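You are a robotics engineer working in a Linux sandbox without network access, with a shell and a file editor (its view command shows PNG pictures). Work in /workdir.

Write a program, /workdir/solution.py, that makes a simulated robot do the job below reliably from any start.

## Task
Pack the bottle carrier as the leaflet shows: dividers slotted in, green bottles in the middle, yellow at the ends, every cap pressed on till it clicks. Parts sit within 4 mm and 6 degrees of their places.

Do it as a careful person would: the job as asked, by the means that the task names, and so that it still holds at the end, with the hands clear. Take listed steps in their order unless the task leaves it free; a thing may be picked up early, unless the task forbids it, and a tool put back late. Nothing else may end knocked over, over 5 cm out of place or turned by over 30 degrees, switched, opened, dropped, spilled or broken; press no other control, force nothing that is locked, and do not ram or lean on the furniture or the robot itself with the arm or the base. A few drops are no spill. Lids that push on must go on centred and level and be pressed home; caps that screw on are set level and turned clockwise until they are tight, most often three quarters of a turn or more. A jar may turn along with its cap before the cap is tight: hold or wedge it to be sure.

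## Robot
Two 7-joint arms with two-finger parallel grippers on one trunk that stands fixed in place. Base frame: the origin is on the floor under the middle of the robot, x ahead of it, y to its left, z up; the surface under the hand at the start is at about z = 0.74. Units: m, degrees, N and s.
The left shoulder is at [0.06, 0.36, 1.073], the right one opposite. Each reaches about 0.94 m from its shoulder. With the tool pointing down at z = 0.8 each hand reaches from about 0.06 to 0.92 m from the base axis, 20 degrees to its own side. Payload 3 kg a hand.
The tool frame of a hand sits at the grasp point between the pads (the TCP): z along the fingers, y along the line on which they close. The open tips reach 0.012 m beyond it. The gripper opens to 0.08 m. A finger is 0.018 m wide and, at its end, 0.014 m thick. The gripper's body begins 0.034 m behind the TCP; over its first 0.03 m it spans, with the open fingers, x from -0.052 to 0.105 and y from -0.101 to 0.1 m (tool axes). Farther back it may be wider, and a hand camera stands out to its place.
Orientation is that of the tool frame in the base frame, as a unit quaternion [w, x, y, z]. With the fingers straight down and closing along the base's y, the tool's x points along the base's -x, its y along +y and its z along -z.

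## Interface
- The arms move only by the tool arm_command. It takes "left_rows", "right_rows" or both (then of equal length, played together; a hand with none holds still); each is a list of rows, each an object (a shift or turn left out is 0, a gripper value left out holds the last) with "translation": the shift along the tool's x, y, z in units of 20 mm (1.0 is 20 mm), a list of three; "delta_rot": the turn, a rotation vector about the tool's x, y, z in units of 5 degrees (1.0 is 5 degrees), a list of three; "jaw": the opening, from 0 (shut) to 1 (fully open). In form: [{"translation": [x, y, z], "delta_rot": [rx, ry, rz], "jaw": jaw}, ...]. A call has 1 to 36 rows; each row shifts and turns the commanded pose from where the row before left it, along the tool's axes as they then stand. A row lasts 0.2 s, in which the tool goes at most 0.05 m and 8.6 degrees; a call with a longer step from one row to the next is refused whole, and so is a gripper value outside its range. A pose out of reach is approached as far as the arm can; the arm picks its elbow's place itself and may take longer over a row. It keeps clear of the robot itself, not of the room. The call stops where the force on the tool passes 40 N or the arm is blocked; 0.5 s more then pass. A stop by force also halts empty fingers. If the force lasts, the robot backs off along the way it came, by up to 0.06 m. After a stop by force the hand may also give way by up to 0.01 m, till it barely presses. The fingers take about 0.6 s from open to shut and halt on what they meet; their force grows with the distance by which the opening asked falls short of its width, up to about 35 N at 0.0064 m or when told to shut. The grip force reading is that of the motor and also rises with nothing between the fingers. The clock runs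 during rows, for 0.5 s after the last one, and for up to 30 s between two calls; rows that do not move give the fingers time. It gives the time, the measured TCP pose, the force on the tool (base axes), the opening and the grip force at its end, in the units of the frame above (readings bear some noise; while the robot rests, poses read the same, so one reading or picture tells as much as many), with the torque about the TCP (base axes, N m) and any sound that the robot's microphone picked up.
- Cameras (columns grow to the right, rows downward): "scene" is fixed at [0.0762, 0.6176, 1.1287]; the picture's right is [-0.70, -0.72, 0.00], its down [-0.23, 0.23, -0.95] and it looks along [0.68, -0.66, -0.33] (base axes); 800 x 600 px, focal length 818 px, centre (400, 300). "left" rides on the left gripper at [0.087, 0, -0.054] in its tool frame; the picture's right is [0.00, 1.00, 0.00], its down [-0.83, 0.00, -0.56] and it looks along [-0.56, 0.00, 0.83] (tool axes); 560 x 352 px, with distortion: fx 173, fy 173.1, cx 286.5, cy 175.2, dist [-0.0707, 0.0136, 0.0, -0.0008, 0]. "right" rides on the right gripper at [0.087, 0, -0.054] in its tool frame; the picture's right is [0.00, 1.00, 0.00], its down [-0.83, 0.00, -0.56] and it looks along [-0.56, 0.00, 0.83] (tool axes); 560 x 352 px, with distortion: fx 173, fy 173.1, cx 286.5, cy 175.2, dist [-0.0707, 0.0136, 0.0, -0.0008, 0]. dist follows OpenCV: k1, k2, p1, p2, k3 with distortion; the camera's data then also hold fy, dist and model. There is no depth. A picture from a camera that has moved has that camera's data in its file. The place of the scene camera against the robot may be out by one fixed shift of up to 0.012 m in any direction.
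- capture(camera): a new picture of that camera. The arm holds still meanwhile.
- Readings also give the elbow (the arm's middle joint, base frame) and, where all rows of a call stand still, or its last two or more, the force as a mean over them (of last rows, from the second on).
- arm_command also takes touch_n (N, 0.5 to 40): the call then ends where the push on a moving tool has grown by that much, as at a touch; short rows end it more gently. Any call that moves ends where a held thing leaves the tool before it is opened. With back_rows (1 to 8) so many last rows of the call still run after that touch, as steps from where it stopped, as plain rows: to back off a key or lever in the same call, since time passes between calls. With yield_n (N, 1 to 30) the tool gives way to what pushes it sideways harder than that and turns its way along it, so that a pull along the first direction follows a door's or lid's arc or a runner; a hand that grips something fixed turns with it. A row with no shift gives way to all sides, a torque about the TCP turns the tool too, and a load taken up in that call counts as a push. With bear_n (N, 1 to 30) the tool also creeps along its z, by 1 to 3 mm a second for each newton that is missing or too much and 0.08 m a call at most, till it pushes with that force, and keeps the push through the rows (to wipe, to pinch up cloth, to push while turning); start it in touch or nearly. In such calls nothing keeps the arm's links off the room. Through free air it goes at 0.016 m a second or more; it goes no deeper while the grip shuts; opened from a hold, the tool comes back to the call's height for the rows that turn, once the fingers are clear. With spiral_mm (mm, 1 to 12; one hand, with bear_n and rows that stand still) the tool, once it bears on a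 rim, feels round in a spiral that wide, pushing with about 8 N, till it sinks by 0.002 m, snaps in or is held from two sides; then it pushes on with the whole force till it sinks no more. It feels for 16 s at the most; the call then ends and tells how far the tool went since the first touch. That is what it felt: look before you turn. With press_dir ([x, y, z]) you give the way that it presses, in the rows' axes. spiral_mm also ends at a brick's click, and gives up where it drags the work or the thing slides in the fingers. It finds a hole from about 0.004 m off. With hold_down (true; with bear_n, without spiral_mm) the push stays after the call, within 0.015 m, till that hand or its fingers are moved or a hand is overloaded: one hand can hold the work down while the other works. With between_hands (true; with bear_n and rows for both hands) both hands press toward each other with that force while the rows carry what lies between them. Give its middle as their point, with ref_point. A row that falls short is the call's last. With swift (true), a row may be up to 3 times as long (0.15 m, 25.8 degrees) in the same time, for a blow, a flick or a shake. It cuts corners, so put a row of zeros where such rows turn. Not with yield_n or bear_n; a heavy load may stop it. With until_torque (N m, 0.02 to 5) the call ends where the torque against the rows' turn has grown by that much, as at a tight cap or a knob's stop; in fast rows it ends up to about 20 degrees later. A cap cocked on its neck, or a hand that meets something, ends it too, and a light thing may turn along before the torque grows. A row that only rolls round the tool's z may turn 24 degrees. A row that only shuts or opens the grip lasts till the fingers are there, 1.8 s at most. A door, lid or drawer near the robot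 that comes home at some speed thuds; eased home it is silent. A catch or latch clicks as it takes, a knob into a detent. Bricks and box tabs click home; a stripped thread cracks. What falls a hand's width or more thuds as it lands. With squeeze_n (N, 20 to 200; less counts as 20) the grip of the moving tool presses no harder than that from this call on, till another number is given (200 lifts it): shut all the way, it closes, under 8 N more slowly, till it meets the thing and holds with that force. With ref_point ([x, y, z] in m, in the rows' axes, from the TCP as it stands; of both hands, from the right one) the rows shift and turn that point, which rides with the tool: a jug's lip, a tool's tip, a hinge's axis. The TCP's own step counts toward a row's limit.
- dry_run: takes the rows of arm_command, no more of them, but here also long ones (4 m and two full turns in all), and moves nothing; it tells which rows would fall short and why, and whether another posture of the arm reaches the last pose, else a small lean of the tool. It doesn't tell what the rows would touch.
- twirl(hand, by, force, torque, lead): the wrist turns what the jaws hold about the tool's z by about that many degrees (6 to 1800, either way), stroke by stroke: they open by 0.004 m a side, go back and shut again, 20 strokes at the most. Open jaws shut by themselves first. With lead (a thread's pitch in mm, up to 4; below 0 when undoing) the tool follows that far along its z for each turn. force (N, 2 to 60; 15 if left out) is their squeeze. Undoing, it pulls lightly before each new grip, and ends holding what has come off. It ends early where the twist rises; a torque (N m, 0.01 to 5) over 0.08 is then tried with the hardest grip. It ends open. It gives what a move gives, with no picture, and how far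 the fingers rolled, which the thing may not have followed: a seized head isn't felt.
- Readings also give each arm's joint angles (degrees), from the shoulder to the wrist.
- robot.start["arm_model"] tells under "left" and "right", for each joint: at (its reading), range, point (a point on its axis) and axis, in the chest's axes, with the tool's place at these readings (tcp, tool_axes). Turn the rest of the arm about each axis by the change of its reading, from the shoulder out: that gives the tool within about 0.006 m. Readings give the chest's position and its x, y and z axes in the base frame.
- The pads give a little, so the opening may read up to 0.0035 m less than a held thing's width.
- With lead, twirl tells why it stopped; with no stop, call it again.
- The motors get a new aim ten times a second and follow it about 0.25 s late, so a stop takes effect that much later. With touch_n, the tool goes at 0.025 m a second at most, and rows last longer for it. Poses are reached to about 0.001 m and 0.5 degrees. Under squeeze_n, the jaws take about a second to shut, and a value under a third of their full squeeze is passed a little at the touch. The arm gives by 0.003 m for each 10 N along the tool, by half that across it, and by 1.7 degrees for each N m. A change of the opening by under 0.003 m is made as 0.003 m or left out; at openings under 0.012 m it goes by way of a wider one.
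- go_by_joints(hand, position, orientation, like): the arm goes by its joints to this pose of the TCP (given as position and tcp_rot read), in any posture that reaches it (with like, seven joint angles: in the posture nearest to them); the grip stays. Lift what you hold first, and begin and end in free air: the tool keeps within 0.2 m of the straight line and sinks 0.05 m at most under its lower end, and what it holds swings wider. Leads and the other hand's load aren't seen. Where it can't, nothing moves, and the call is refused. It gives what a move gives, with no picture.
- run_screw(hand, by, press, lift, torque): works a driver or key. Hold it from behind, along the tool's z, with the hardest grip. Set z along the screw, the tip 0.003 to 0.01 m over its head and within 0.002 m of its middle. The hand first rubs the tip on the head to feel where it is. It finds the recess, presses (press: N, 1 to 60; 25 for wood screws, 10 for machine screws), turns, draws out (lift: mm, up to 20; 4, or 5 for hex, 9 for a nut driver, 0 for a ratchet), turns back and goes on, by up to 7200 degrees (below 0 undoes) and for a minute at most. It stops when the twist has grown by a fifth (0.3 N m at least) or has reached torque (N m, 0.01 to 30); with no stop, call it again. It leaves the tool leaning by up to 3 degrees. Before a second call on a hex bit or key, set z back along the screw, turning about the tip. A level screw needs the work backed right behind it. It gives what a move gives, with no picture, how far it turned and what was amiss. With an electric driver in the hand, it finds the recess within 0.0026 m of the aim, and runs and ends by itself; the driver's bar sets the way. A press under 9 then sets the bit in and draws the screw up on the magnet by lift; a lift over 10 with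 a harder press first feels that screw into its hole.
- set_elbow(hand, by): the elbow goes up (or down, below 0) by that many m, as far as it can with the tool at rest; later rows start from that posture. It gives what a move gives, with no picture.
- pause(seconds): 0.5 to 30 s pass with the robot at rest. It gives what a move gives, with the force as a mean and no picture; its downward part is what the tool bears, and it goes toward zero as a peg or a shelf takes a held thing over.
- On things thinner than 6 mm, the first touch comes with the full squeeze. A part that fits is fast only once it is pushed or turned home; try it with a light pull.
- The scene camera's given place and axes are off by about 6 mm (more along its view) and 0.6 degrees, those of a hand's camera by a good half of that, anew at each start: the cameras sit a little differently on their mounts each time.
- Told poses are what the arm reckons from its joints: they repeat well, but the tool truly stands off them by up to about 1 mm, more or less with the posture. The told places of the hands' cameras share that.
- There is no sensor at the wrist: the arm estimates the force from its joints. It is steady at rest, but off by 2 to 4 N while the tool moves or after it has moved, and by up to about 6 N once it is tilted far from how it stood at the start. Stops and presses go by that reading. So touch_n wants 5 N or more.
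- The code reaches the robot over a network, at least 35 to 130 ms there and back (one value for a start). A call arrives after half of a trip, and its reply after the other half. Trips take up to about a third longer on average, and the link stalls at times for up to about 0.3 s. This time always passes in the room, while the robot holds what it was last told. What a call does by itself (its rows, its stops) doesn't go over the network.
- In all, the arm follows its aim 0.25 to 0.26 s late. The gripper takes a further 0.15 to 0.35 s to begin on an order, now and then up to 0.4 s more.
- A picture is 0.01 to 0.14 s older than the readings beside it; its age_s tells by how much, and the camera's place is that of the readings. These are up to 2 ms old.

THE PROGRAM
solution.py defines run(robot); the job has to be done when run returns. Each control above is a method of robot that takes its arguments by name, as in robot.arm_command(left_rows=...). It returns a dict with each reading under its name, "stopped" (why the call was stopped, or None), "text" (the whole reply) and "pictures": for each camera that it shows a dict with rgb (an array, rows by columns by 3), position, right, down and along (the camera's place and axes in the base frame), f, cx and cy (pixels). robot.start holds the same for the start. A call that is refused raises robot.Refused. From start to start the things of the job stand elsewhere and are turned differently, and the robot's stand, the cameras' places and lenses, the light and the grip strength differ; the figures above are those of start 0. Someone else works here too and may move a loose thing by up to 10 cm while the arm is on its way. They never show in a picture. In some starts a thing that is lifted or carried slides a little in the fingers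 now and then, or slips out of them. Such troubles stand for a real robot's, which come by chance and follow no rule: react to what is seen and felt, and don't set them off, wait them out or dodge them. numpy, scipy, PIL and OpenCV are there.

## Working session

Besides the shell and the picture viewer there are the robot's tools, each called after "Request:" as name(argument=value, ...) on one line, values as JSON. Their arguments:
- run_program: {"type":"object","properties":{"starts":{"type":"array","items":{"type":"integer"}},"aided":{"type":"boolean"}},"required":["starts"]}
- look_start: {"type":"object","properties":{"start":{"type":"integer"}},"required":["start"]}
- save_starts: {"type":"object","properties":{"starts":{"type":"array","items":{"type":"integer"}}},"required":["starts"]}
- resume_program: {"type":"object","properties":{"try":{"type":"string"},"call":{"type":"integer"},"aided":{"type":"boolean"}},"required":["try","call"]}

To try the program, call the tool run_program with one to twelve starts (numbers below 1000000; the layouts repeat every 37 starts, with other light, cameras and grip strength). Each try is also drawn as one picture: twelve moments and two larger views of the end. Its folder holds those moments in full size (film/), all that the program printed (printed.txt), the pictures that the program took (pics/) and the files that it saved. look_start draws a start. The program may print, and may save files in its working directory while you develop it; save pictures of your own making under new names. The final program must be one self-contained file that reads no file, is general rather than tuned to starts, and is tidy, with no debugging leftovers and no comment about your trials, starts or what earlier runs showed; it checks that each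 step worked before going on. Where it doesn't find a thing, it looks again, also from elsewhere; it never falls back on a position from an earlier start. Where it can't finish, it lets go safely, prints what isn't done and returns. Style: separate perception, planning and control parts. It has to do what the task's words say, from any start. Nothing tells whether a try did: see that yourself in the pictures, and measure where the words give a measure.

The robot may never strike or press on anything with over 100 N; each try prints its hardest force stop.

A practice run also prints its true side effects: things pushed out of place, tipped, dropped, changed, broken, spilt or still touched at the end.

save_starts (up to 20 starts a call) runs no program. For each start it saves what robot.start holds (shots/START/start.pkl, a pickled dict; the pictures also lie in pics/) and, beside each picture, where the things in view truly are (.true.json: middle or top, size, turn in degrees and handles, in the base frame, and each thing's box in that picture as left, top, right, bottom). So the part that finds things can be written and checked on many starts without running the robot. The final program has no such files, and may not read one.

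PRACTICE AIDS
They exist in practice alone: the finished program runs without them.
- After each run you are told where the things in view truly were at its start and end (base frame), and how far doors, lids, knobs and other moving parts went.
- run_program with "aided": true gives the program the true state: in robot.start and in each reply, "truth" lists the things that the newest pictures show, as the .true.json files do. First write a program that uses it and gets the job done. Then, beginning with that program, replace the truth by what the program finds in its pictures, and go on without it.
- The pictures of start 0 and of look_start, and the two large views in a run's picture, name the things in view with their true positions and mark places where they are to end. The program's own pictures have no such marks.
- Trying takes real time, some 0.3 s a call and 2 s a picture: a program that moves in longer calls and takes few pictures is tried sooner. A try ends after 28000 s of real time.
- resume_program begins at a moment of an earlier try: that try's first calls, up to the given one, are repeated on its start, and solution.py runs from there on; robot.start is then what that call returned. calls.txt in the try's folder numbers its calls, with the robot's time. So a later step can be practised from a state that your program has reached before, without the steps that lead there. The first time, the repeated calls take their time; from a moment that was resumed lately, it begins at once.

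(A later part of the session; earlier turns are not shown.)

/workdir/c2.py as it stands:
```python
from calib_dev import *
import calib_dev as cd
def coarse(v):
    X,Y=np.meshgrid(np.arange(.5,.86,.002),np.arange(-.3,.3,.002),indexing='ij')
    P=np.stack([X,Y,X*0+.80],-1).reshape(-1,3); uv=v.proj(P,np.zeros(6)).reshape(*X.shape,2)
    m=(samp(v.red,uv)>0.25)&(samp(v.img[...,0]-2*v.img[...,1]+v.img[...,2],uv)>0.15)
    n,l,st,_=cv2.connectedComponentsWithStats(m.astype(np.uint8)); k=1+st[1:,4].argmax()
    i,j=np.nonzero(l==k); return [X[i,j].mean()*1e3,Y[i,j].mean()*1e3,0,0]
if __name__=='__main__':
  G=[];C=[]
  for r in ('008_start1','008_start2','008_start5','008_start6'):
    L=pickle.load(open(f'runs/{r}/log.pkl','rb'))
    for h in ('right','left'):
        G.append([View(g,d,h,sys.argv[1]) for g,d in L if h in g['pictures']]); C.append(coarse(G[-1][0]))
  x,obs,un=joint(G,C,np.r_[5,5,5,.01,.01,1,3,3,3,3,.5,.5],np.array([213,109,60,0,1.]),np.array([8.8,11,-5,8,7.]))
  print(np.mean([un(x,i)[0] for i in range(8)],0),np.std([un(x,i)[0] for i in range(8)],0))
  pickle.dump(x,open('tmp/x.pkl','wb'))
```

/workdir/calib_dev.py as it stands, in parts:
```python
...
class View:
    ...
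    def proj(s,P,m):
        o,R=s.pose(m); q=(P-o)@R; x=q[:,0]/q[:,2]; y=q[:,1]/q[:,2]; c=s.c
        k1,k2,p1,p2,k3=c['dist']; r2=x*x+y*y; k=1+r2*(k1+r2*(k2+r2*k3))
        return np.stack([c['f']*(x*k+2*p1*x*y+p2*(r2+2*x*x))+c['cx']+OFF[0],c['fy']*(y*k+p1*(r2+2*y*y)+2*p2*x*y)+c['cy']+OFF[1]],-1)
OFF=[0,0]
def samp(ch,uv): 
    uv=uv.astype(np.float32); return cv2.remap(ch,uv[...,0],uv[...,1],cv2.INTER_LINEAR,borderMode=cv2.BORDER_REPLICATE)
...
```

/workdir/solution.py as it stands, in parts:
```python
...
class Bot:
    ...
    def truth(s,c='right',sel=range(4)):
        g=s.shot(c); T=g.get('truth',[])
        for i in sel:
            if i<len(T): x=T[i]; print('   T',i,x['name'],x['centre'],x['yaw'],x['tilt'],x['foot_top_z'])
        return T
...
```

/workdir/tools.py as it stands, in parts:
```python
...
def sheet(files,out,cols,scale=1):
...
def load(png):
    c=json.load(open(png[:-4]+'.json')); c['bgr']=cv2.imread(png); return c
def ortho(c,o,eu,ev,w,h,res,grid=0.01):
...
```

```bash
cd /workdir; python3 -c "
from tools import *
ims=[]
for s,k in ((0,6),(3,6),(3,7),(0,15)):
    c=load(f'shots/{s}/pics/000_scene.png'); t=json.load(open(f'shots/{s}/pics/000_scene.true.json'))['things'][k]
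    p=np.array(t['centre']); d=p-c['position']; d[2]=0; d/=np.linalg.norm(d); e=np.array([d[1],-d[0],0])
    p[2]=0.90
    ims.append(ortho(c,p-0.04*e,e,(0,0,-1),0.08,0.18,0.0002))
sheet(ims,'tmp/a.png',4)
"
cat > c3.py <<'E'
from c2 import *
from tools import sheet
x=pickle.load(open('tmp/x.pkl','rb')); cd.OFF[:]=x[10:12]
L=pickle.load(open(f'runs/008_start5/log.pkl','rb')); m=x[12+40:12+46]
V=[View(g,d,'right','tcp') for g,d in L if 'right' in g['pictures']]
def orth(v,o,eu,ev,w,h,res,grid=0.01):
    u,vv=np.meshgrid(np.arange(int(w/res))*res,np.arange(int(h/res))*res)
    P=np.array(o)+u[...,None]*np.array(eu)+vv[...,None]*np.array(ev)
    im=samp(np.ascontiguousarray(v.raw[...,::-1]),v.proj(P.reshape(-1,3),m).reshape(*u.shape,2)); im=cv2.convertScaleAbs(im,alpha=1.5)
    ov=im.copy()
    for k in range(int(w/grid)+1): cv2.line(ov,(round(k*grid/res),0),(round(k*grid/res),im.shape[0]),(255,255,0) if k%5==0 else (255,255,255))
    for k in range(int(h/grid)+1): cv2.line(ov,(0,round(k*grid/res)),(im.shape[1],round(k*grid/res)),(255,255,0) if k%5==0 else (255,255,255))
    return cv2.addWeighted(im,.8,ov,.2,0)
ims=[orth(V[i],(0.70,-0.15,z),(0,1,0),(1,0,0),0.3,0.25,0.0005) for z in (0.74,0.76) for i in (1,8,9)]
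sheet(ims,'tmp/b.png',3)
E
python3 c3.py
```

```text
(no output)
```

View /workdir/tmp/a.png

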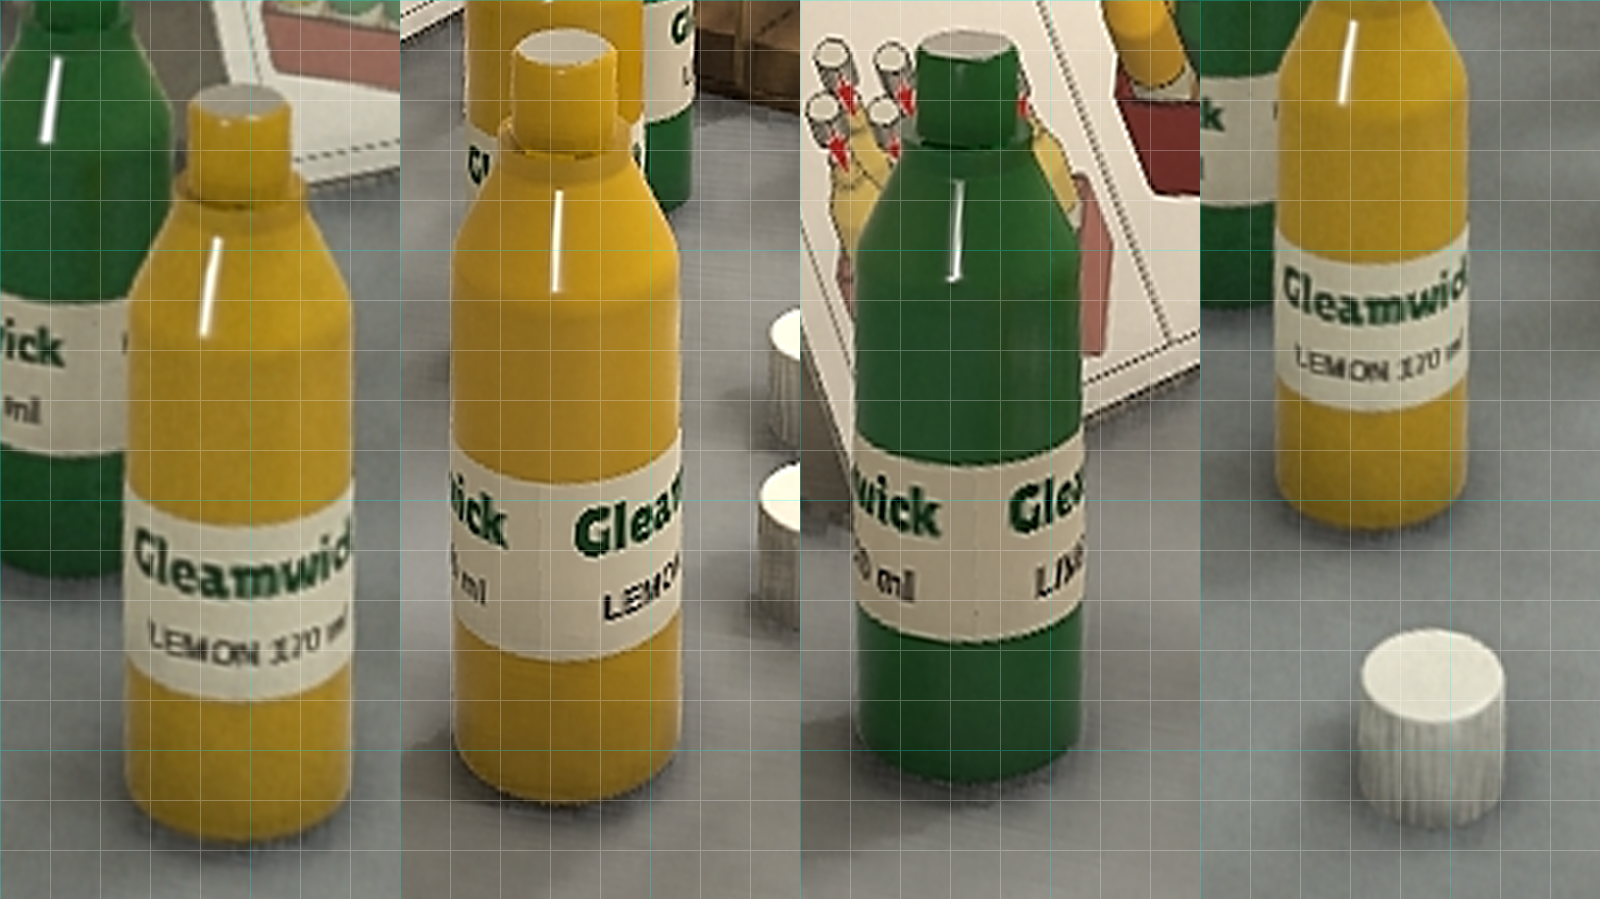

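View /workdir/tmp/b.png

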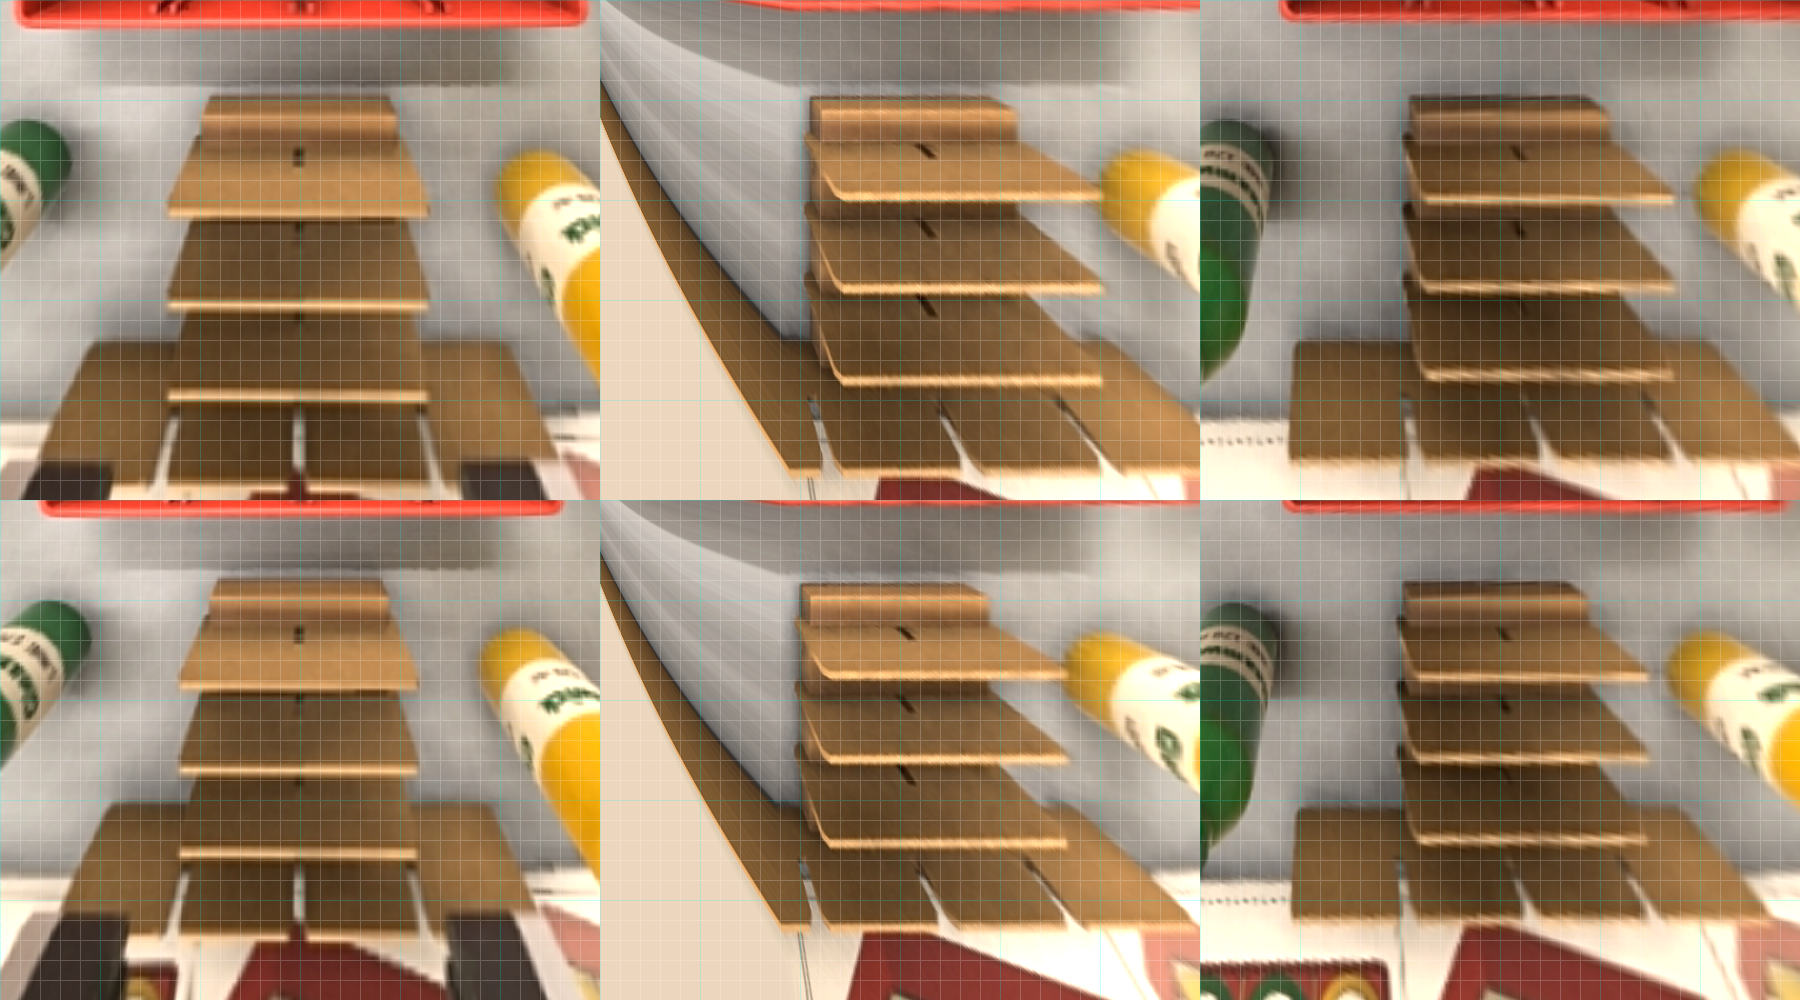

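```bash
cd /workdir; cat > c4.py <<'E'
from calib_dev import *
import json
import matplotlib
E
cat > c4.py <<'E'
from calib_dev import *
import json
from tools import sheet
S=np.full((800,800,3),255,np.uint8)
allp=[]
for s in range(20):
    d=pickle.load(open(f'shots/{s}/start.pkl','rb'))
    for h in ('left','right'):
        v=View(d,d,h); im=cv2.GaussianBlur(v.img,(0,0),.7)[:215].reshape(-1,3)
        gx=cv2.morphologyEx(v.img,cv2.MORPH_GRADIENT,np.ones((3,3))).max(2)[:215].ravel()
        allp.append(im[gx<0.25])
        if s<7: print(s,h,np.median(v.raw[:200].reshape(-1,3),0),np.percentile(v.lum[:200],[1,10,90,99,99.8]))
P=np.vstack(allp); P=P[P.max(1)>0.15]
a=(P[:,0]-P[:,1])/P.max(1); b=(P[:,1]-P[:,2])/P.max(1)
H,_,_=np.histogram2d(b,a,bins=200,range=[[-1,1],[-1,1]])
im=cv2.applyColorMap((np.log1p(H)/np.log1p(H.max())*400).clip(0,255).astype(np.uint8)[::-1],cv2.COLORMAP_JET); im=cv2.resize(im,(800,800),interpolation=cv2.INTER_NEAREST)
for k in range(0,800,80): cv2.line(im,(k,0),(k,800),(200,200,200)); cv2.line(im,(0,k),(800,k),(200,200,200))
cv2.imwrite('tmp/a.png',im)
E
python3 c4.py
```

```text
0 left [128. 130. 122.] [0.266 0.681 1.182 1.566 1.76 ]
0 right [119. 125. 122.] [0.292 0.646 1.052 1.096 1.596]
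1 left [139. 131. 114.] [0.285 0.594 1.245 1.701 1.869]
1 right [143. 137. 124.] [0.252 0.472 1.129 1.415 1.59 ]
2 left [111. 109. 101.] [0.289 0.548 1.253 1.806 1.971]
2 right [117. 116. 110.] [0.317 0.77  1.149 1.451 1.686]
3 left [125. 114. 106.] [0.27  0.616 1.263 1.817 1.908]
3 right [136. 135. 132.] [0.194 0.501 1.089 1.503 1.603]
4 left [143. 144. 140.] [0.29  0.672 1.199 1.592 1.709]
4 right [164. 150. 140.] [0.244 0.478 1.116 1.538 1.58 ]
5 left [131. 124. 113.] [0.273 0.637 1.32  1.513 1.865]
5 right [145. 136. 129.] [0.171 0.429 1.12  1.594 1.687]
6 left [199. 189. 177.] [0.283 0.527 1.213 1.345 1.357]
6 right [149. 149. 148.] [0.204 0.472 1.121 1.363 1.527]
```

View /workdir/tmp/a.png

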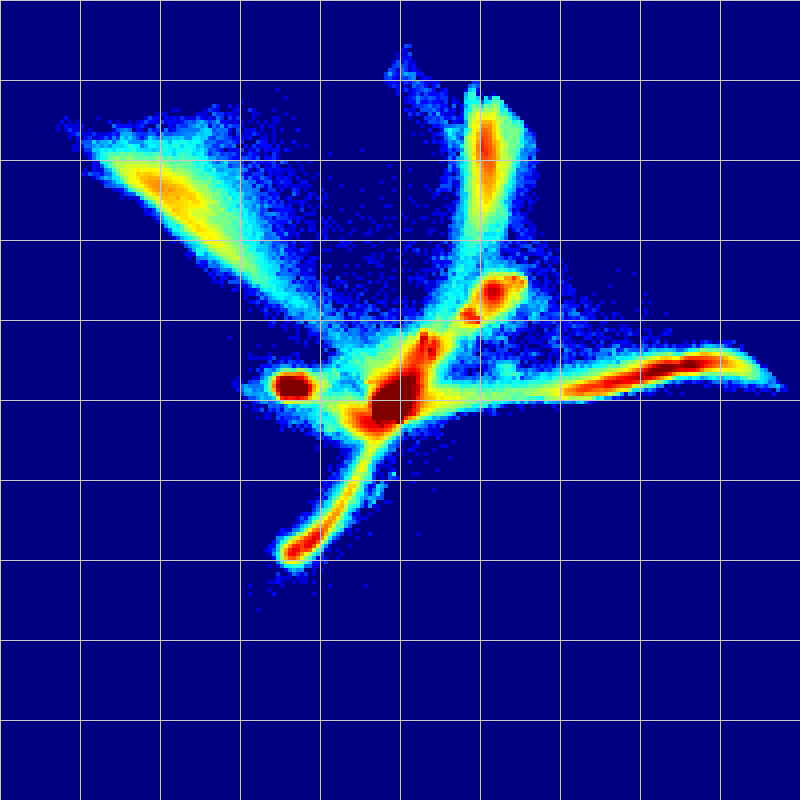

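```bash
mkdir -p /workdir/src; cd /workdir/src; cat > 10_basics.py <<'E'
"""Pack the bottle carrier: dividers, green bottles, yellow bottles, caps.

The file has five parts: sizes, perception, planning, control, and the job that ties them together.
Lengths are in metres and angles in degrees; places are in the base frame unless said otherwise.
"""
from collections import namedtuple
from dataclasses import dataclass, field, replace
from functools import cached_property
from itertools import product

import cv2
import numpy as np
from scipy.optimize import linear_sum_assignment
from scipy.spatial.transform import Rotation

# ======================================================================================
# Sizes and small geometry helpers
# ======================================================================================

TABLE = 0.74

CARRIER_HALF = np.array([0.0546, 0.1066])      # outer half width (x) and half length (y)
CARRIER_HEIGHT = 0.0614
CARRIER_WALL = 0.004
CARRIER_FLOOR = 0.003
RIB_TOP = 0.055
CELL_PITCH = 0.052

DIVIDER_HEIGHT = 0.056
DIVIDER_THICKNESS = 0.003
LONG_HALF, SHORT_HALF = 0.102, 0.050
RACK_HALF = np.array([0.068, 0.045])
RACK_FLOOR = 0.005
RACK_HEIGHT = 0.020
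RACK_SLOTS = (-0.051, -0.017, 0.017, 0.051)    # nearest first; the last holds the long divider

BOTTLE_RADIUS = 0.0228
BOTTLE_HEIGHT = 0.139
BOTTLE_PROFILE = np.array([[0.0, BOTTLE_RADIUS], [0.096, BOTTLE_RADIUS], [0.116, 0.013],
                           [0.120, 0.013], [0.1201, 0.0105], [BOTTLE_HEIGHT, 0.0105]])
LABEL_BAND = (0.026, 0.061)
NECK_RADIUS = 0.0105
FOIL_RADIUS = 0.0098
CAP_RADIUS = 0.0145
CAP_HEIGHT = 0.022

FULL_OPENING = 0.08
UP = np.array([0.0, 0.0, 1.0])
POINTING_DOWN = np.diag([-1.0, 1.0, -1.0])


def turn(x=0.0, y=0.0, z=0.0):
    """Rotation matrix of a rotation vector given in degrees."""
    return cv2.Rodrigues(np.radians([x, y, z]))[0]


def turn_between(start, end):
    """Rotation vector in degrees, in the axes of start, that leads to end."""
    return np.degrees(Rotation.from_matrix(start.T @ end).as_rotvec())


def wrap(angle, around=0.0, period=360.0):
    return (angle - around + period / 2) % period - period / 2 + around


def unit(vectors):
    return vectors / np.maximum(np.linalg.norm(vectors, axis=-1, keepdims=True), 1e-12)


def ramp(values, zero, one):
    return np.clip((values - zero) / (one - zero), 0.0, 1.0)


@dataclass
class Pose:
    """A rigid frame: where its origin is and how its axes lie."""
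    at: np.ndarray
    axes: np.ndarray = field(default_factory=lambda: np.eye(3))

    @staticmethod
    def flat(x, y, yaw=0.0, z=TABLE):
        return Pose(np.array([x, y, z], float), turn(z=yaw))

    @staticmethod
    def hand(at, yaw, lean=0.0):
        """A tool pointing down; a positive lean raises its camera side."""
        return Pose(np.array(at, float), turn(z=yaw) @ POINTING_DOWN @ turn(y=lean))

    def __mul__(self, other):
        return Pose(self.at + self.axes @ other.at, self.axes @ other.axes)

    def inverse(self):
        return Pose(-self.axes.T @ self.at, self.axes.T)

    def world(self, points):
        return np.asarray(points) @ self.axes.T + self.at

    def local(self, points):
        return (np.asarray(points) - self.at) @ self.axes

    def shifted(self, x=0.0, y=0.0, z=0.0):
        """The same frame, moved along the base axes."""
        return Pose(self.at + [x, y, z], self.axes)

    def at_height(self, z):
        return self.shifted(z=z - self.at[2])

    def nudged(self, change):
        """The frame moved by (x, y, z in mm, turns about x, y, z in degrees) in its own axes."""
        return self * Pose(np.asarray(change[:3]) * 1e-3, turn(*change[3:]))

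    @property
    def xy(self):
        return self.at[:2]

    @property
    def yaw(self):
        """Heading of the y axis against the base's y."""
        return np.degrees(np.arctan2(-self.axes[0, 1], self.axes[1, 1]))

    @property
    def tilt(self):
        return np.degrees(np.arccos(np.clip(self.axes[2, 2], -1, 1)))


def distance(first, second):
    return float(np.linalg.norm(first.xy - second.xy))


class Setback(Exception):
    """A step did not work; the job looks again and decides anew."""


E
cat > 20_views.py <<'E'
# ======================================================================================
# Perception
# ======================================================================================

MOUNT = Pose(np.array([0.08665, 0.0, -0.0533]), turn(y=-34.19) @ turn(z=90.0))
MOUNT_SPREAD = (3.0, 3.0, 3.0, 0.3, 0.3, 0.3)
PAD_HALF_WIDTH, PAD_FRONT, PAD_BACK = 0.0084, 0.0101, -0.0052
PAD_THICKNESS_SIDE, PAD_THICKNESS_BACK = 0.0094, 0.0081

# Mixes of balanced red, green and blue in which a thing is brighter than what surrounds it.
CHANNELS = {"red": (1.0, -1.3, 0.3), "yellow": (0.0, 1.0, -1.0), "green": (-1.0, 1.0, 0.0),
            "brown": (1.0, 0.0, -1.0), "light": (0.33, 0.33, 0.33), "dark": (-0.33, -0.33, -0.33)}

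Curve = namedtuple("Curve", "view channel pixels normals usable")
Fit = namedtuple("Fit", "values support count")


class Camera:
    """What is learnt about one hand camera: its true seat on the hand and its colour cast."""

    def __init__(self, picture):
        self.offset = np.zeros(6)
        table = np.median(picture["rgb"][:200].reshape(-1, 3), axis=0)
        self.cast = (table / table.mean()).astype(np.float32)


class View:
    """One picture of a hand camera, with the tool's pose and opening when it was taken."""

    def __init__(self, camera, picture, position, opening):
        self.camera, self.picture, self.opening = camera, picture, opening
        u, _, vt = np.linalg.svd(np.column_stack([picture[k] for k in ("right", "down", "along")]))
        self.tool = Pose(np.array(position, float), u @ vt @ MOUNT.axes.T)
        colour = picture["rgb"].astype(np.float32) / camera.cast
        upper = colour[:220:4, ::4].reshape(-1, 3)
        grey = upper[np.ptp(upper, axis=1) < 0.12 * upper.max(axis=1)]
        self.colour = colour / np.float32(np.median(grey if len(grey) > 100 else upper))
        self._channels = {}

    @property
    def eye(self):
        return self.tool * MOUNT.nudged(self.camera.offset)

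    def project(self, points):
        """Pixels of points of any leading shape; those behind or far beside the lens go off the picture."""
        local = self.eye.local(points)
        depth = np.maximum(local[..., 2], 1e-4)
        x, y = np.clip(local[..., 0] / depth, -3, 3), np.clip(local[..., 1] / depth, -3, 3)
        k1, k2, p1, p2, k3 = self.picture["dist"]
        r2 = x * x + y * y
        gain = 1 + r2 * (k1 + r2 * (k2 + r2 * k3))
        column = self.picture["f"] * (x * gain + 2 * p1 * x * y + p2 * (r2 + 2 * x * x))
        row = self.picture["fy"] * (y * gain + p1 * (r2 + 2 * y * y) + 2 * p2 * x * y)
        return np.stack([column + self.picture["cx"] - 0.5, row + self.picture["cy"] - 0.5], axis=-1)

    def channel(self, name):
        if name not in self._channels:
            self._channels[name] = self.colour @ np.float32(CHANNELS[name])
        return self._channels[name]

    @cached_property
    def masks(self):
        """For each colour, how surely each pixel has it (0 to 1)."""
        colour = cv2.GaussianBlur(self.colour, (0, 0), 0.6)
        top = np.maximum(colour.max(axis=2), 0.2)
        warm, gold = (colour[..., 0] - colour[..., 1]) / top, (colour[..., 1] - colour[..., 2]) / top
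        return {"red": ramp(warm, 0.22, 0.36) * ramp(gold - 0.2 * warm, 0.13, 0.06),
                "yellow": ramp(gold, 0.34, 0.44) * ramp(warm, -0.05, 0.08),
                "green": ramp(gold, 0.12, 0.24) * ramp(warm, -0.10, -0.22),
                "brown": (ramp(gold, 0.12, 0.19) * ramp(gold, 0.44, 0.36)
                          * ramp(warm, 0.08, 0.15) * ramp(warm, 0.45, 0.36)),
                "plain": ramp(np.hypot(warm, gold), 0.24, 0.14)}

    @cached_property
    def open_area(self):
        """1 where the picture shows the room, 0 on the gripper and at the border."""
        area = np.zeros(self.colour.shape[:2], np.float32)
        area[3:-3, 3:-3] = 1
        inner = self.opening / 2
        sections = [(0.0105, 0.009, 0.0, 0.0145), (-0.006, 0.009, 0.0, 0.0155),
                    (-0.025, 0.011, 0.009, 0.027), (-0.036, 0.011, 0.009, 0.027)]
        blocks = [[(sx * x, side * (inner + y), z) for z, x, *ys in pair for y in ys for sx in (-1, 1)]
                  for pair in zip(sections, sections[1:]) for side in (-1, 1)]
        for block in blocks:
            pixels = self.project(self.tool.world(block)).round().astype(np.int32)
            cv2.fillConvexPoly(area, cv2.convexHull(pixels), 0)
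        area[int(self.project(self.tool.world([0.018, 0.0, -0.034]))[1]):] = 0
        return cv2.erode(area, np.ones((3, 3)))

    @staticmethod
    def read(image, pixels):
        """Image values at pixels of any leading shape; 0 off the picture."""
        flat = pixels.reshape(-1, 2).astype(np.float32)
        rows = np.pad(flat, ((0, -len(flat) % 256), (0, 0))).reshape(-1, 256, 2)
        return cv2.remap(image, rows, None, cv2.INTER_LINEAR).ravel()[:len(flat)].reshape(pixels.shape[:-1])

    def look_up(self, colour, points):
        """How surely the points show this colour, and whether they are in sight at all."""
        pixels = self.project(points)
        return self.read(self.masks[colour], pixels), self.read(self.open_area, pixels)

    def curve(self, channel, points, along, outward, usable=True, on_gripper=False):
        """Picture of an edge; the channel is expected to drop in the outward direction."""
        pixels, ahead, outside = self.project(np.stack([points, points + 2e-4 * along, points + 2e-4 * outward]))
        normals = unit(ahead - pixels)[:, ::-1] * [1, -1]
        normals *= np.where(((outside - pixels) * normals).sum(axis=1) < 0, -1, 1)[:, None]
        in_sight = np.ones(len(pixels), bool) if on_gripper else self.read(self.open_area, pixels) > 0.99
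        return Curve(self, channel, pixels, normals, in_sight & usable)


def find_edges(curve, reach, least_step=0.07):
    """Search along the normals for the drop of the channel; gives the pixels and which were found."""
    steps = np.arange(-reach - 1.5, reach + 1.51, 0.5)
    sideways = curve.normals[:, ::-1] * [1, -1]
    line = curve.pixels[:, None] + steps[:, None] * curve.normals[:, None]
    image = curve.view.channel(curve.channel)
    profile = np.mean([View.read(image, line + k * sideways[:, None]) for k in (-0.8, 0, 0.8)], axis=0)
    drop, places = profile[:, :-4] - profile[:, 4:], steps[2:-2]
    inner = drop[:, 1:-1]
    peaks = (inner >= drop[:, :-2]) & (inner >= drop[:, 2:])
    best = np.argmax(inner * peaks * np.exp(-0.5 * (places[1:-1] / reach) ** 2), axis=1)
    rows = np.arange(len(best))
    before, peak, after = drop[rows, best], drop[rows, best + 1], drop[rows, best + 2]
    fine = np.clip(0.25 * (before - after) / np.minimum(before - 2 * peak + after, -1e-6), -0.5, 0.5)
    found = curve.usable & peaks[rows, best] & (peak > least_step)
    return curve.pixels + (places[best + 1] + fine)[:, None] * curve.normals, found


def fit_outline(model, spread, reaches=(6, 3, 2), start=None):
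    """Find the values, about zero within spread, at which the model's curves lie on picture edges."""
    prior = np.asarray(spread, float) ** -2
    values = np.zeros(len(prior)) if start is None else np.array(start, float)
    for reach in reaches:
        curves = model(values)
        edges, found = map(np.concatenate, zip(*[find_edges(curve, reach) for curve in curves]))
        normals = np.concatenate([curve.normals for curve in curves])

        def misfit(trial):
            pixels = np.concatenate([curve.pixels for curve in model(trial)])
            return ((pixels - edges) * normals).sum(axis=1)[found]

        error = misfit(values)
        slopes = np.column_stack([(misfit(values + step) - error) / 0.02 for step in 0.02 * np.eye(len(values))])
        for scale in (0.6 * reach, 0.3 * reach, 0.2 * reach, 0.15 * reach):
            weights = 2.0 / (1 + (error / scale) ** 2)
            change = -np.linalg.solve(slopes.T @ (slopes * weights[:, None]) + np.diag(prior),
                                      slopes.T @ (weights * error) + prior * values)
            values, error = values + change, error + slopes @ change
    count = int((np.abs(error) < 0.8).sum())
    return Fit(values, count / max(sum(curve.usable.sum() for curve in curves), 1), count)


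# ---- Outlines of the things --------------------------------------------------------------

def straight_edge(view, channel, frame, start, end, outward, count, **options):
    points = frame.world(np.linspace(start, end, count))
    along = frame.axes @ unit(np.subtract(end, start))
    return view.curve(channel, points, along, frame.axes @ outward, **options)


def pad_outline(view):
    curves = []
    for side in (-1, 1):
        x, near, far, flank, back = (PAD_HALF_WIDTH, *(side * (view.opening / 2 + depth) for depth in
                                                       (0.0025, 0.0065, PAD_THICKNESS_SIDE, PAD_THICKNESS_BACK)))
        edges = [((x, near, PAD_FRONT), (x, far, PAD_FRONT), (0, 0, 1)),
                 ((-x, near, PAD_BACK), (-x, far, PAD_BACK), (-1, 0, 0)),
                 ((x, flank, PAD_FRONT - 0.002), (x, flank, PAD_BACK + 0.002), (0, side, 0)),
                 ((x - 0.003, back, PAD_BACK), (0.002 - x, back, PAD_BACK), (0, side, 0))]
        curves += [straight_edge(view, "dark", view.tool, *edge, 4, on_gripper=True) for edge in edges]
    return curves


def carrier_outline(view, pose):
    """The outer edge of the rim, on the sides where it borders on the background."""
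    eye = pose.local(view.eye.at)
    curves = []
    for axis, side in product((0, 1), (-1, 1)):
        outward, along = side * np.eye(3)[axis], np.eye(3)[1 - axis]
        sight = unit(np.array([CARRIER_HALF[axis] - side * eye[axis], eye[2] - CARRIER_HEIGHT]))
        middle = (outward * (CARRIER_HALF[axis] - 0.001 * (1 - sight[1]))
                  + UP * (CARRIER_HEIGHT - 0.001 * (1 - abs(sight[0]))))
        reach = along * (CARRIER_HALF[1 - axis] - 0.009)
        curves.append(straight_edge(view, "red", pose, middle - reach, middle + reach, outward, 24 - 10 * axis,
                                    usable=sight[0] > -0.01))
    return curves


E
cat > 40_control.py <<'E'
# ======================================================================================
# Control
# ======================================================================================

TRAVEL_STEP, TURN_STEP, LAST_STEP = 0.04, 8.0, 0.004       # per row
ROWS_PER_CALL = 36


class Arm:
    """Moves one arm, and keeps track of the pose that its rows have commanded."""

    def __init__(self, robot, name):
        self.robot, self.name = robot, name
        self.side = 1 if name == "left" else -1
        self.reply = robot.start
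        self.aim = self.pose
        self.camera = Camera(robot.start["pictures"][name])

    def reading(self, what):
        return self.reply[f"{self.name}_{what}"]

    @property
    def pose(self):
        axes = Rotation.from_quat(np.roll(self.reading("tcp_rot"), -1)).as_matrix()
        return Pose(np.array(self.reading("position")), axes)

    @property
    def opening(self):
        return self.reading("gripper_width")

    @property
    def force(self):
        return np.array(self.reading("ft_force"))

    def look(self):
        picture = self.robot.capture(camera=self.name)["pictures"][self.name]
        return View(self.camera, picture, self.reading("position"), self.opening)

    def _path(self, start, end, step):
        """Poses from start to end; the turn about the vertical goes the way that the wrist allows."""
        first, last = (wrap(pose.yaw, wrist_centre(self.side, pose.at)) for pose in (start, end))
        rest = turn(z=-first) @ start.axes
        lean = turn_between(rest, turn(z=-last) @ end.axes)
        length = np.linalg.norm(end.at - start.at)
        angle = abs(last - first) + np.linalg.norm(lean)
        count = max(1, int(np.ceil(max(length / step, angle / TURN_STEP) - 1e-6)))
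        shares = np.linspace(0, 1, count + 1)[1:]
        if length / count > 2 * LAST_STEP:
            shares = np.insert(shares, -1, 1 - LAST_STEP / length)
        return [Pose(start.at + s * (end.at - start.at), turn(z=first + s * (last - first)) @ rest @ turn(*(s * lean)))
                for s in shares]

    def _send(self, rows, **options):
        self.reply = self.robot.arm_command(**{f"{self.name}_rows": rows}, **options)

    def _resync(self):
        """Keep the reckoned aim near the readings; False if the arm did not get to it."""
        pose = self.pose
        miss, twist = pose.at - self.aim.at, turn_between(self.aim.axes, pose.axes)
        if self.reply["stopped"] or "out of reach" in self.reply["text"] or np.linalg.norm(miss) > 0.012:
            self.aim = pose
            return False
        self.aim = Pose(self.aim.at + 0.4 * miss, self.aim.axes @ turn(*(0.4 * twist)))
        return True

    def try_move(self, *goals, step=TRAVEL_STEP, opening=None, **options):
        """Go through the goals in straight lines; False if stopped on the way."""
        poses = []
        for goal in goals:
            poses += self._path(poses[-1] if poses else self.aim, goal, step)
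        for first in range(0, len(poses), ROWS_PER_CALL):
            rows = []
            for pose in poses[first:first + ROWS_PER_CALL]:
                rows.append({"translation": (self.aim.local(pose.at) / 0.02).tolist(),
                             "delta_rot": (turn_between(self.aim.axes, pose.axes) / 5).tolist()})
                self.aim = pose
            if opening is not None:
                rows[0]["jaw"] = opening / FULL_OPENING
            self._send(rows, **options)
            if not self._resync():
                return False
        return True

    def move(self, *goals, **options):
        if not self.try_move(*goals, **options):
            raise Setback(f"the {self.name} arm was stopped: {self.reply['stopped'] or 'out of reach'}")

    def settle(self, goal, tolerance=0.0003):
        """Come down on the goal in short steps, again and again until the reading agrees sideways."""
        bias = np.zeros(3)
        for _ in range(5):
            self.move(goal.shifted(*(bias + 0.005 * UP)), goal.shifted(*bias), step=0.005)
            miss = (goal.at - self.pose.at) * [1, 1, 0]
            if np.linalg.norm(miss) < tolerance:
                break
            bias = 0.4 * miss

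    def set_opening(self, opening):
        self._send([{"jaw": opening / FULL_OPENING}])
        self._resync()


E
cat > ../dev_tail.py <<'E'
def wrist_centre(side, at):
    return np.degrees(np.arctan2(at[1] - 0.36 * side, at[0] - 0.06)) - 45 * side

def calibrate(camera, views, guess):
    def model(values):
        camera.offset = values[:6]
        pose = guess.nudged([*values[6:9], 0, 0, values[9]])
        return [c for v in views for c in carrier_outline(v, pose) + pad_outline(v)]
    f = fit_outline(model, (*MOUNT_SPREAD, 30, 30, 1, 10), (14, 10, 6, 3, 2))
    camera.offset = f.values[:6]
    return guess.nudged([*f.values[6:9], 0, 0, f.values[9]]), f
def fit_carrier(views, guess, reaches=(6,3,2)):
    place = lambda v: guess.nudged([*v[:3], 0, 0, v[3]])
    f = fit_outline(lambda v: [c for w in views for c in carrier_outline(w, place(v))], (20, 20, 0.7, 10), reaches)
    return place(f.values), f
E
cd ..; cat > t1.py <<'E'
exec(open('src/10_basics.py').read()+open('src/20_views.py').read()+open('dev_tail.py').read())
import pickle,time
np.set_printoptions(precision=2,suppress=True,linewidth=200)
for r,c in (('008_start1',(.64,0)),('008_start2',(.64,-.05)),('008_start5',(.615,0)),('008_start6',(.64,0))):
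    L=pickle.load(open(f'runs/{r}/log.pkl','rb'))
    for h in ('right','left'):
        cam=Camera(pickle.load(open(f'shots/{r[9:]}/start.pkl','rb'))['pictures'][h])
        V=[View(cam,g['pictures'][h],d[h+'_position'],d[h+'_gripper_width']) for g,d in L if h in g['pictures']]
        ref=None
        for sub in (range(15),(0,10),(0,2,7,10),(0,2,7,10,12)):
            t=time.time(); p,f=calibrate(cam,[V[i] for i in sub],Pose.flat(c[0]+.006,c[1]-.005,2))
            E=MOUNT.nudged(cam.offset); pts=np.array([[0,0,0.0],[0,0,.06],[0,0,.13]])
            if ref is None: ref=E
            print(r,h,f.values,'%.2f'%f.support,'%.1fs'%(time.time()-t),((E.world(ref.local(pts))-pts)*1e3).ravel())
E
python3 t1.py
```

```text
008_start1 right [-6.31  0.03  0.88  0.22  0.2  -0.22 -3.66  4.89 -0.14 -2.02] 0.98 1.4s [ 0.  0.  0.  0.  0. -0.  0.  0.  0.]
008_start1 right [-5.54  0.13  0.9   0.26 -0.1  -0.02 -3.43  4.76 -0.27 -2.35] 1.00 0.2s [-0.09  0.14  0.03 -0.05 -0.    0.03  0.   -0.17  0.03]
008_start1 right [-5.96  0.09  0.88  0.25  0.05 -0.11 -3.55  4.82 -0.18 -2.2 ] 0.98 0.4s [-0.04  0.02  0.02 -0.01 -0.04  0.02  0.03 -0.12  0.02]
008_start1 right [-5.93  0.03  0.87  0.23  0.03 -0.09 -3.53  4.85 -0.21 -2.23] 0.98 0.5s [-0.    0.02  0.01  0.01 -0.05  0.01  0.02 -0.12  0.01]
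008_start1 left [ 2.86 -1.56 -4.24  0.34  0.08 -0.36 -4.    4.92 -0.21 -1.99] 0.97 1.4s [ 0. -0.  0.  0. -0.  0.  0. -0.  0.]
008_start1 left [ 2.96 -1.41 -4.19  0.39  0.05 -0.28 -3.91  5.15 -0.1  -2.05] 0.99 0.2s [-0.09 -0.01  0.03 -0.04  0.02  0.03  0.02  0.05  0.03]
008_start1 left [ 2.96 -1.47 -4.24  0.38  0.04 -0.31 -3.95  5.06 -0.21 -2.05] 0.97 0.4s [-0.04  0.   -0.   -0.    0.01 -0.    0.04  0.02 -0.  ]
008_start1 left [ 2.86 -1.53 -4.26  0.36  0.08 -0.35 -3.98  4.97 -0.21 -2.  ] 0.97 0.5s [ 0.   -0.01 -0.01  0.02 -0.01 -0.01  0.04  0.   -0.01]
008_start2 right [-2.97 -0.45  3.79 -0.53 -0.05 -0.06 -4.36  6.67 -0.   -1.64] 0.99 1.4s [0. 0. 0. 0. 0. 0. 0. 0. 0.]
008_start2 right [-3.08 -0.27  3.88 -0.47 -0.   -0.08 -4.32  6.6  -0.02 -1.58] 1.00 0.2s [-0.15 -0.01  0.07 -0.08  0.03  0.07  0.    0.07  0.07]
008_start2 right [-3.02 -0.37  3.82 -0.5  -0.04 -0.08 -4.31  6.6  -0.   -1.62] 0.99 0.4s [-0.05 -0.02  0.04 -0.02 -0.02  0.04  0.03 -0.01  0.04]
008_start2 right [-2.93 -0.39  3.8  -0.5  -0.07 -0.04 -4.35  6.69  0.02 -1.66] 0.99 0.5s [-0.03  0.01  0.03  0.    0.01  0.03  0.04  0.02  0.03]
008_start2 left [-0.15  1.97  1.15  0.27  0.11 -0.1  -3.03  5.58  0.74 -1.88] 0.98 1.4s [ 0. -0.  0.  0. -0. -0. -0. -0.  0.]
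008_start2 left [-0.04  2.04  1.21  0.3   0.08 -0.05 -3.01  5.6   0.9  -1.95] 0.97 0.2s [-0.07  0.01  0.05 -0.04  0.01  0.05 -0.01  0.01  0.05]
008_start2 left [-0.01  2.    1.12  0.3   0.07 -0.03 -3.14  5.61  0.85 -1.96] 0.98 0.4s [0.01 0.01 0.   0.05 0.01 0.   0.08 0.02 0.  ]
008_start2 left [-0.05  1.97  1.11  0.29  0.08 -0.04 -3.13  5.61  0.78 -1.94] 0.98 0.5s [ 0.04  0.01 -0.    0.06  0.02 -0.    0.09  0.03 -0.  ]
008_start5 right [ 2.58  0.65 -2.32  0.16  0.42  0.38 20.95  4.62 -0.05 -1.84] 0.98 1.4s [-0. -0.  0. -0. -0. -0. -0. -0.  0.]
008_start5 right [ 2.87  0.84 -2.33  0.27  0.3   0.44 -9.61  5.47  0.09 -1.88] 0.57 0.2s [-0.04  0.04  0.04  0.07 -0.03  0.04  0.2  -0.12  0.04]
008_start5 right [ 2.81  0.68 -2.27  0.18  0.33  0.45 -1.38  5.49 -0.04 -1.97] 0.57 0.4s [-0.03  0.02  0.04 -0.01 -0.02  0.04  0.01 -0.07  0.04]
008_start5 right [ 2.81  0.63 -2.29  0.16  0.33  0.45 21.    4.73 -0.07 -1.96] 0.97 0.5s [-0.    0.01  0.03 -0.01 -0.03  0.03 -0.01 -0.09  0.03]
008_start5 left [-1.54 -0.57  7.93 -0.16  0.01  0.17 20.4   3.29  0.03 -1.89] 0.98 1.4s [0. 0. 0. 0. 0. 0. 0. 0. 0.]
008_start5 left [-1.65 -0.49  7.94 -0.11  0.04  0.13 20.22  3.19 -0.02 -1.87] 0.99 0.2s [-0.03 -0.03  0.03  0.02 -0.03  0.03  0.07 -0.02  0.03]
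008_start5 left [-1.43 -0.49  7.87 -0.1  -0.04  0.19 20.23  3.35  0.05 -1.96] 0.98 0.4s [ 0.01  0.02 -0.01  0.07 -0.02 -0.01  0.13 -0.05 -0.01]
008_start5 left [-1.65 -0.54  7.94 -0.14  0.06  0.15 20.39  3.38  0.01 -1.85] 0.98 0.5s [-0.02 -0.01  0.01 -0.01  0.02  0.01  0.01  0.07  0.01]
008_start6 right [ 2.07  1.58  5.32 -0.03  0.08 -0.1  -3.85  5.74 -0.36 -2.09] 0.98 1.4s [ 0.  0. -0.  0.  0. -0.  0.  0. -0.]
008_start6 right [ 2.33  1.54  5.52 -0.08 -0.07 -0.07 -3.7   5.64 -0.56 -2.21] 0.97 0.2s [-0.12  0.02  0.1  -0.18 -0.09  0.1  -0.24 -0.22  0.1 ]
008_start6 right [ 2.08  1.55  5.36 -0.04  0.03 -0.18 -3.75  5.56 -0.42 -2.06] 0.97 0.4s [-0.01 -0.01  0.02 -0.02 -0.09  0.02 -0.04 -0.19  0.02]
008_start6 right [ 2.05  1.55  5.29 -0.02  0.07 -0.14 -3.9   5.76 -0.32 -2.07] 0.98 0.5s [ 0.05  0.   -0.    0.06 -0.03 -0.    0.06 -0.07 -0.  ]
008_start6 left [-3.07  0.79  3.14  0.09 -0.28  0.09 -3.74  5.   -0.45 -2.11] 0.98 1.4s [-0. -0.  0. -0. -0.  0. -0. -0.  0.]
008_start6 left [-3.4   0.69  3.14  0.05 -0.16  0.   -3.78  5.06 -0.23 -2.  ] 0.99 0.2s [ 0.06 -0.07  0.    0.02 -0.02  0.   -0.02  0.05  0.  ]
008_start6 left [-3.1   0.72  3.14  0.06 -0.27  0.07 -3.73  5.04 -0.38 -2.11] 0.99 0.4s [ 0.04 -0.01 -0.    0.02 -0.01 -0.   -0.01 -0.02 -0.  ]
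008_start6 left [-3.11  0.75  3.12  0.07 -0.26  0.08 -3.74  5.1  -0.41 -2.1 ] 0.98 0.5s [ 0.04 -0.02 -0.01  0.03 -0.01 -0.01  0.01  0.   -0.01]
```

```bash
cd /workdir; cat >> dev_tail.py <<'E'
import pickle
LOG=[]
_look=Arm.look
def _logged(self):
    g=self.robot.capture(camera=self.name); self.truth=g.get('truth')
    LOG.append((self.name,g['pictures'][self.name],self.reading('position'),self.opening,self.camera.offset.copy(),self.camera.cast,self.truth))
    return View(self.camera,g['pictures'][self.name],self.reading('position'),self.opening)
Arm.look=_logged
np.set_printoptions(precision=2,suppress=True,linewidth=200)
def dump(): pickle.dump(LOG,open('log.pkl','wb'))
def extra(a):
    return [l for l in a.reply['text'].split('\n') if not any(l.startswith(k) for k in ('t:','left_','right_','chest','left joints','right joints'))]
def show(a,*w): print(*w,'p',a.pose.at*1e3,'F',a.force,'w',a.opening,extra(a))
def tr(a,i):
    a.look(); x=a.truth[i]; print('   T',i,x['name'],x['centre'],x['yaw'],x['tilt'],x['foot_top_z']); return x
def prelude(robot):
    L,R=Arm(robot,'left'),Arm(robot,'right'); T=robot.start['truth']
    L.move(Pose.hand([0.42,0.42,1.08],0))
    g=Pose.flat(T[1]['centre'][0]-0.10,T[1]['centre'][1]+0.025)
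    R.move(Pose.hand(g.at+[0.06,0,0.23],0)); v1=R.look()
    R.move(Pose.hand(g.at+[0.0,0.02,0.22],90)); v2=R.look()
    c,f=calibrate(R.camera,[v1,v2],g); print('cal',f)
    return L,R,T,c
def drag(a,grip,goal):
    a.move(grip.at_height(0.93),opening=0.02); a.move(grip,step=0.02); a.set_opening(0)
    a.move(goal,step=0.01); a.set_opening(0.02); a.move(goal.at_height(0.93))
E
cat > build.sh <<'E'
#!/bin/sh
cd /workdir; cat src/*.py "$@" > solution.py
E
chmod +x build.sh; cat > e1.py <<'E'
def scan(R,c,base,offs,deep,name):
    for dx,dy in offs:
        R.move((c*base).shifted(z=0.010)); c,f=fit_carrier([R.look()],c); c0=c
        goal=(c*base).shifted(dx*1e-3,dy*1e-3,0.003); R.settle(goal); e=(R.pose.at-goal.at)*1e3
        ok=R.try_move(goal.shifted(z=-0.003-deep),step=0.003,touch_n=6); e2=(R.pose.at-goal.at)*1e3; F=R.force
        R.move(R.aim.at_height(goal.at[2]+0.007)); c,f=fit_carrier([R.look()],c)
        print(name,dx,dy,'err',e[:2],e2[:2],'in' if ok else 'STOP','depth below rim %.1f'%(-e2[2]-3),F,'carrier moved',(c.at-c0.at)[:2]*1e3,'%.2f'%(c.yaw-c0.yaw),'%.2f'%f.support)
    return c
def run(robot):
    L,R,T,c=prelude(robot); print(c.at*1e3,c.yaw)
    g=c*Pose.hand([-0.0526,-0.026,0.055],90); drag(R,g,g.shifted(x=-0.10))
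    g=Pose.hand([*T[1]['centre'][:2],0.79],T[1]['yaw']+180); drag(R,g,g.shifted(x=-0.085))
    c=c.shifted(x=-0.1)
    x=tr(R,0); g=Pose.hand([*x['centre'][:2],0.795],x['yaw']+180)
    R.move(g.at_height(0.86)); R.look(); R.settle(g); R.set_opening(0); show(R,'grip'); tr(R,0)
    R.move(R.aim.at_height(0.88),step=0.015); tr(R,0)
    base=Pose.hand([0,0,CARRIER_HEIGHT+0.05],90)
    R.move((c*base).shifted(z=0.02)); tr(R,0)
    c=scan(R,c,base,[(0,0),(0,1),(0,-1),(0,2),(0,-2),(0,3),(0,-3),(0.5,0),(-0.5,0),(1,0),(-1,0),(1.5,0),(-1.5,0),(2.5,0),(0,0)],0.02,'long')
    goal=c*base; R.settle(goal); R.try_move(goal.shifted(z=-0.062),step=0.004,touch_n=7); show(R,'down'); tr(R,0)
    R.set_opening(0.02); R.move(R.aim.at_height(0.9)); tr(R,0); c,f=fit_carrier([R.look()],c); print(c.at*1e3,c.yaw)
    x=tr(R,3); g=Pose.hand([*x['centre'][:2],0.795],x['yaw']+180).nudged([20,0,0,0,0,0])
    R.move(g.at_height(0.86)); R.look(); R.settle(g); R.set_opening(0); show(R,'grip'); tr(R,3)
    R.move(R.aim.at_height(0.88),step=0.015); tr(R,3)
    base=Pose.hand([-0.02,0,CARRIER_HEIGHT+0.05],0)
    R.move((c*base).shifted(z=0.02)); tr(R,3)
    c=scan(R,c,base,[(0,0),(0,1),(0,-1),(0,1.5),(0,-1.5),(1,0),(-1,0),(2,0),(-2,0),(3,0),(-3,0),(0,0)],0.025,'short')
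    goal=c*base; R.settle(goal); R.try_move(goal.shifted(z=-0.062),step=0.004,touch_n=7); show(R,'down'); tr(R,3)
    R.set_opening(0.02); R.move(R.aim.at_height(0.9)); tr(R,3); c,f=fit_carrier([R.look()],c); print(c.at*1e3,c.yaw)
    dump()
E
./build.sh dev_tail.py e1.py
```

```text
(no output)
```

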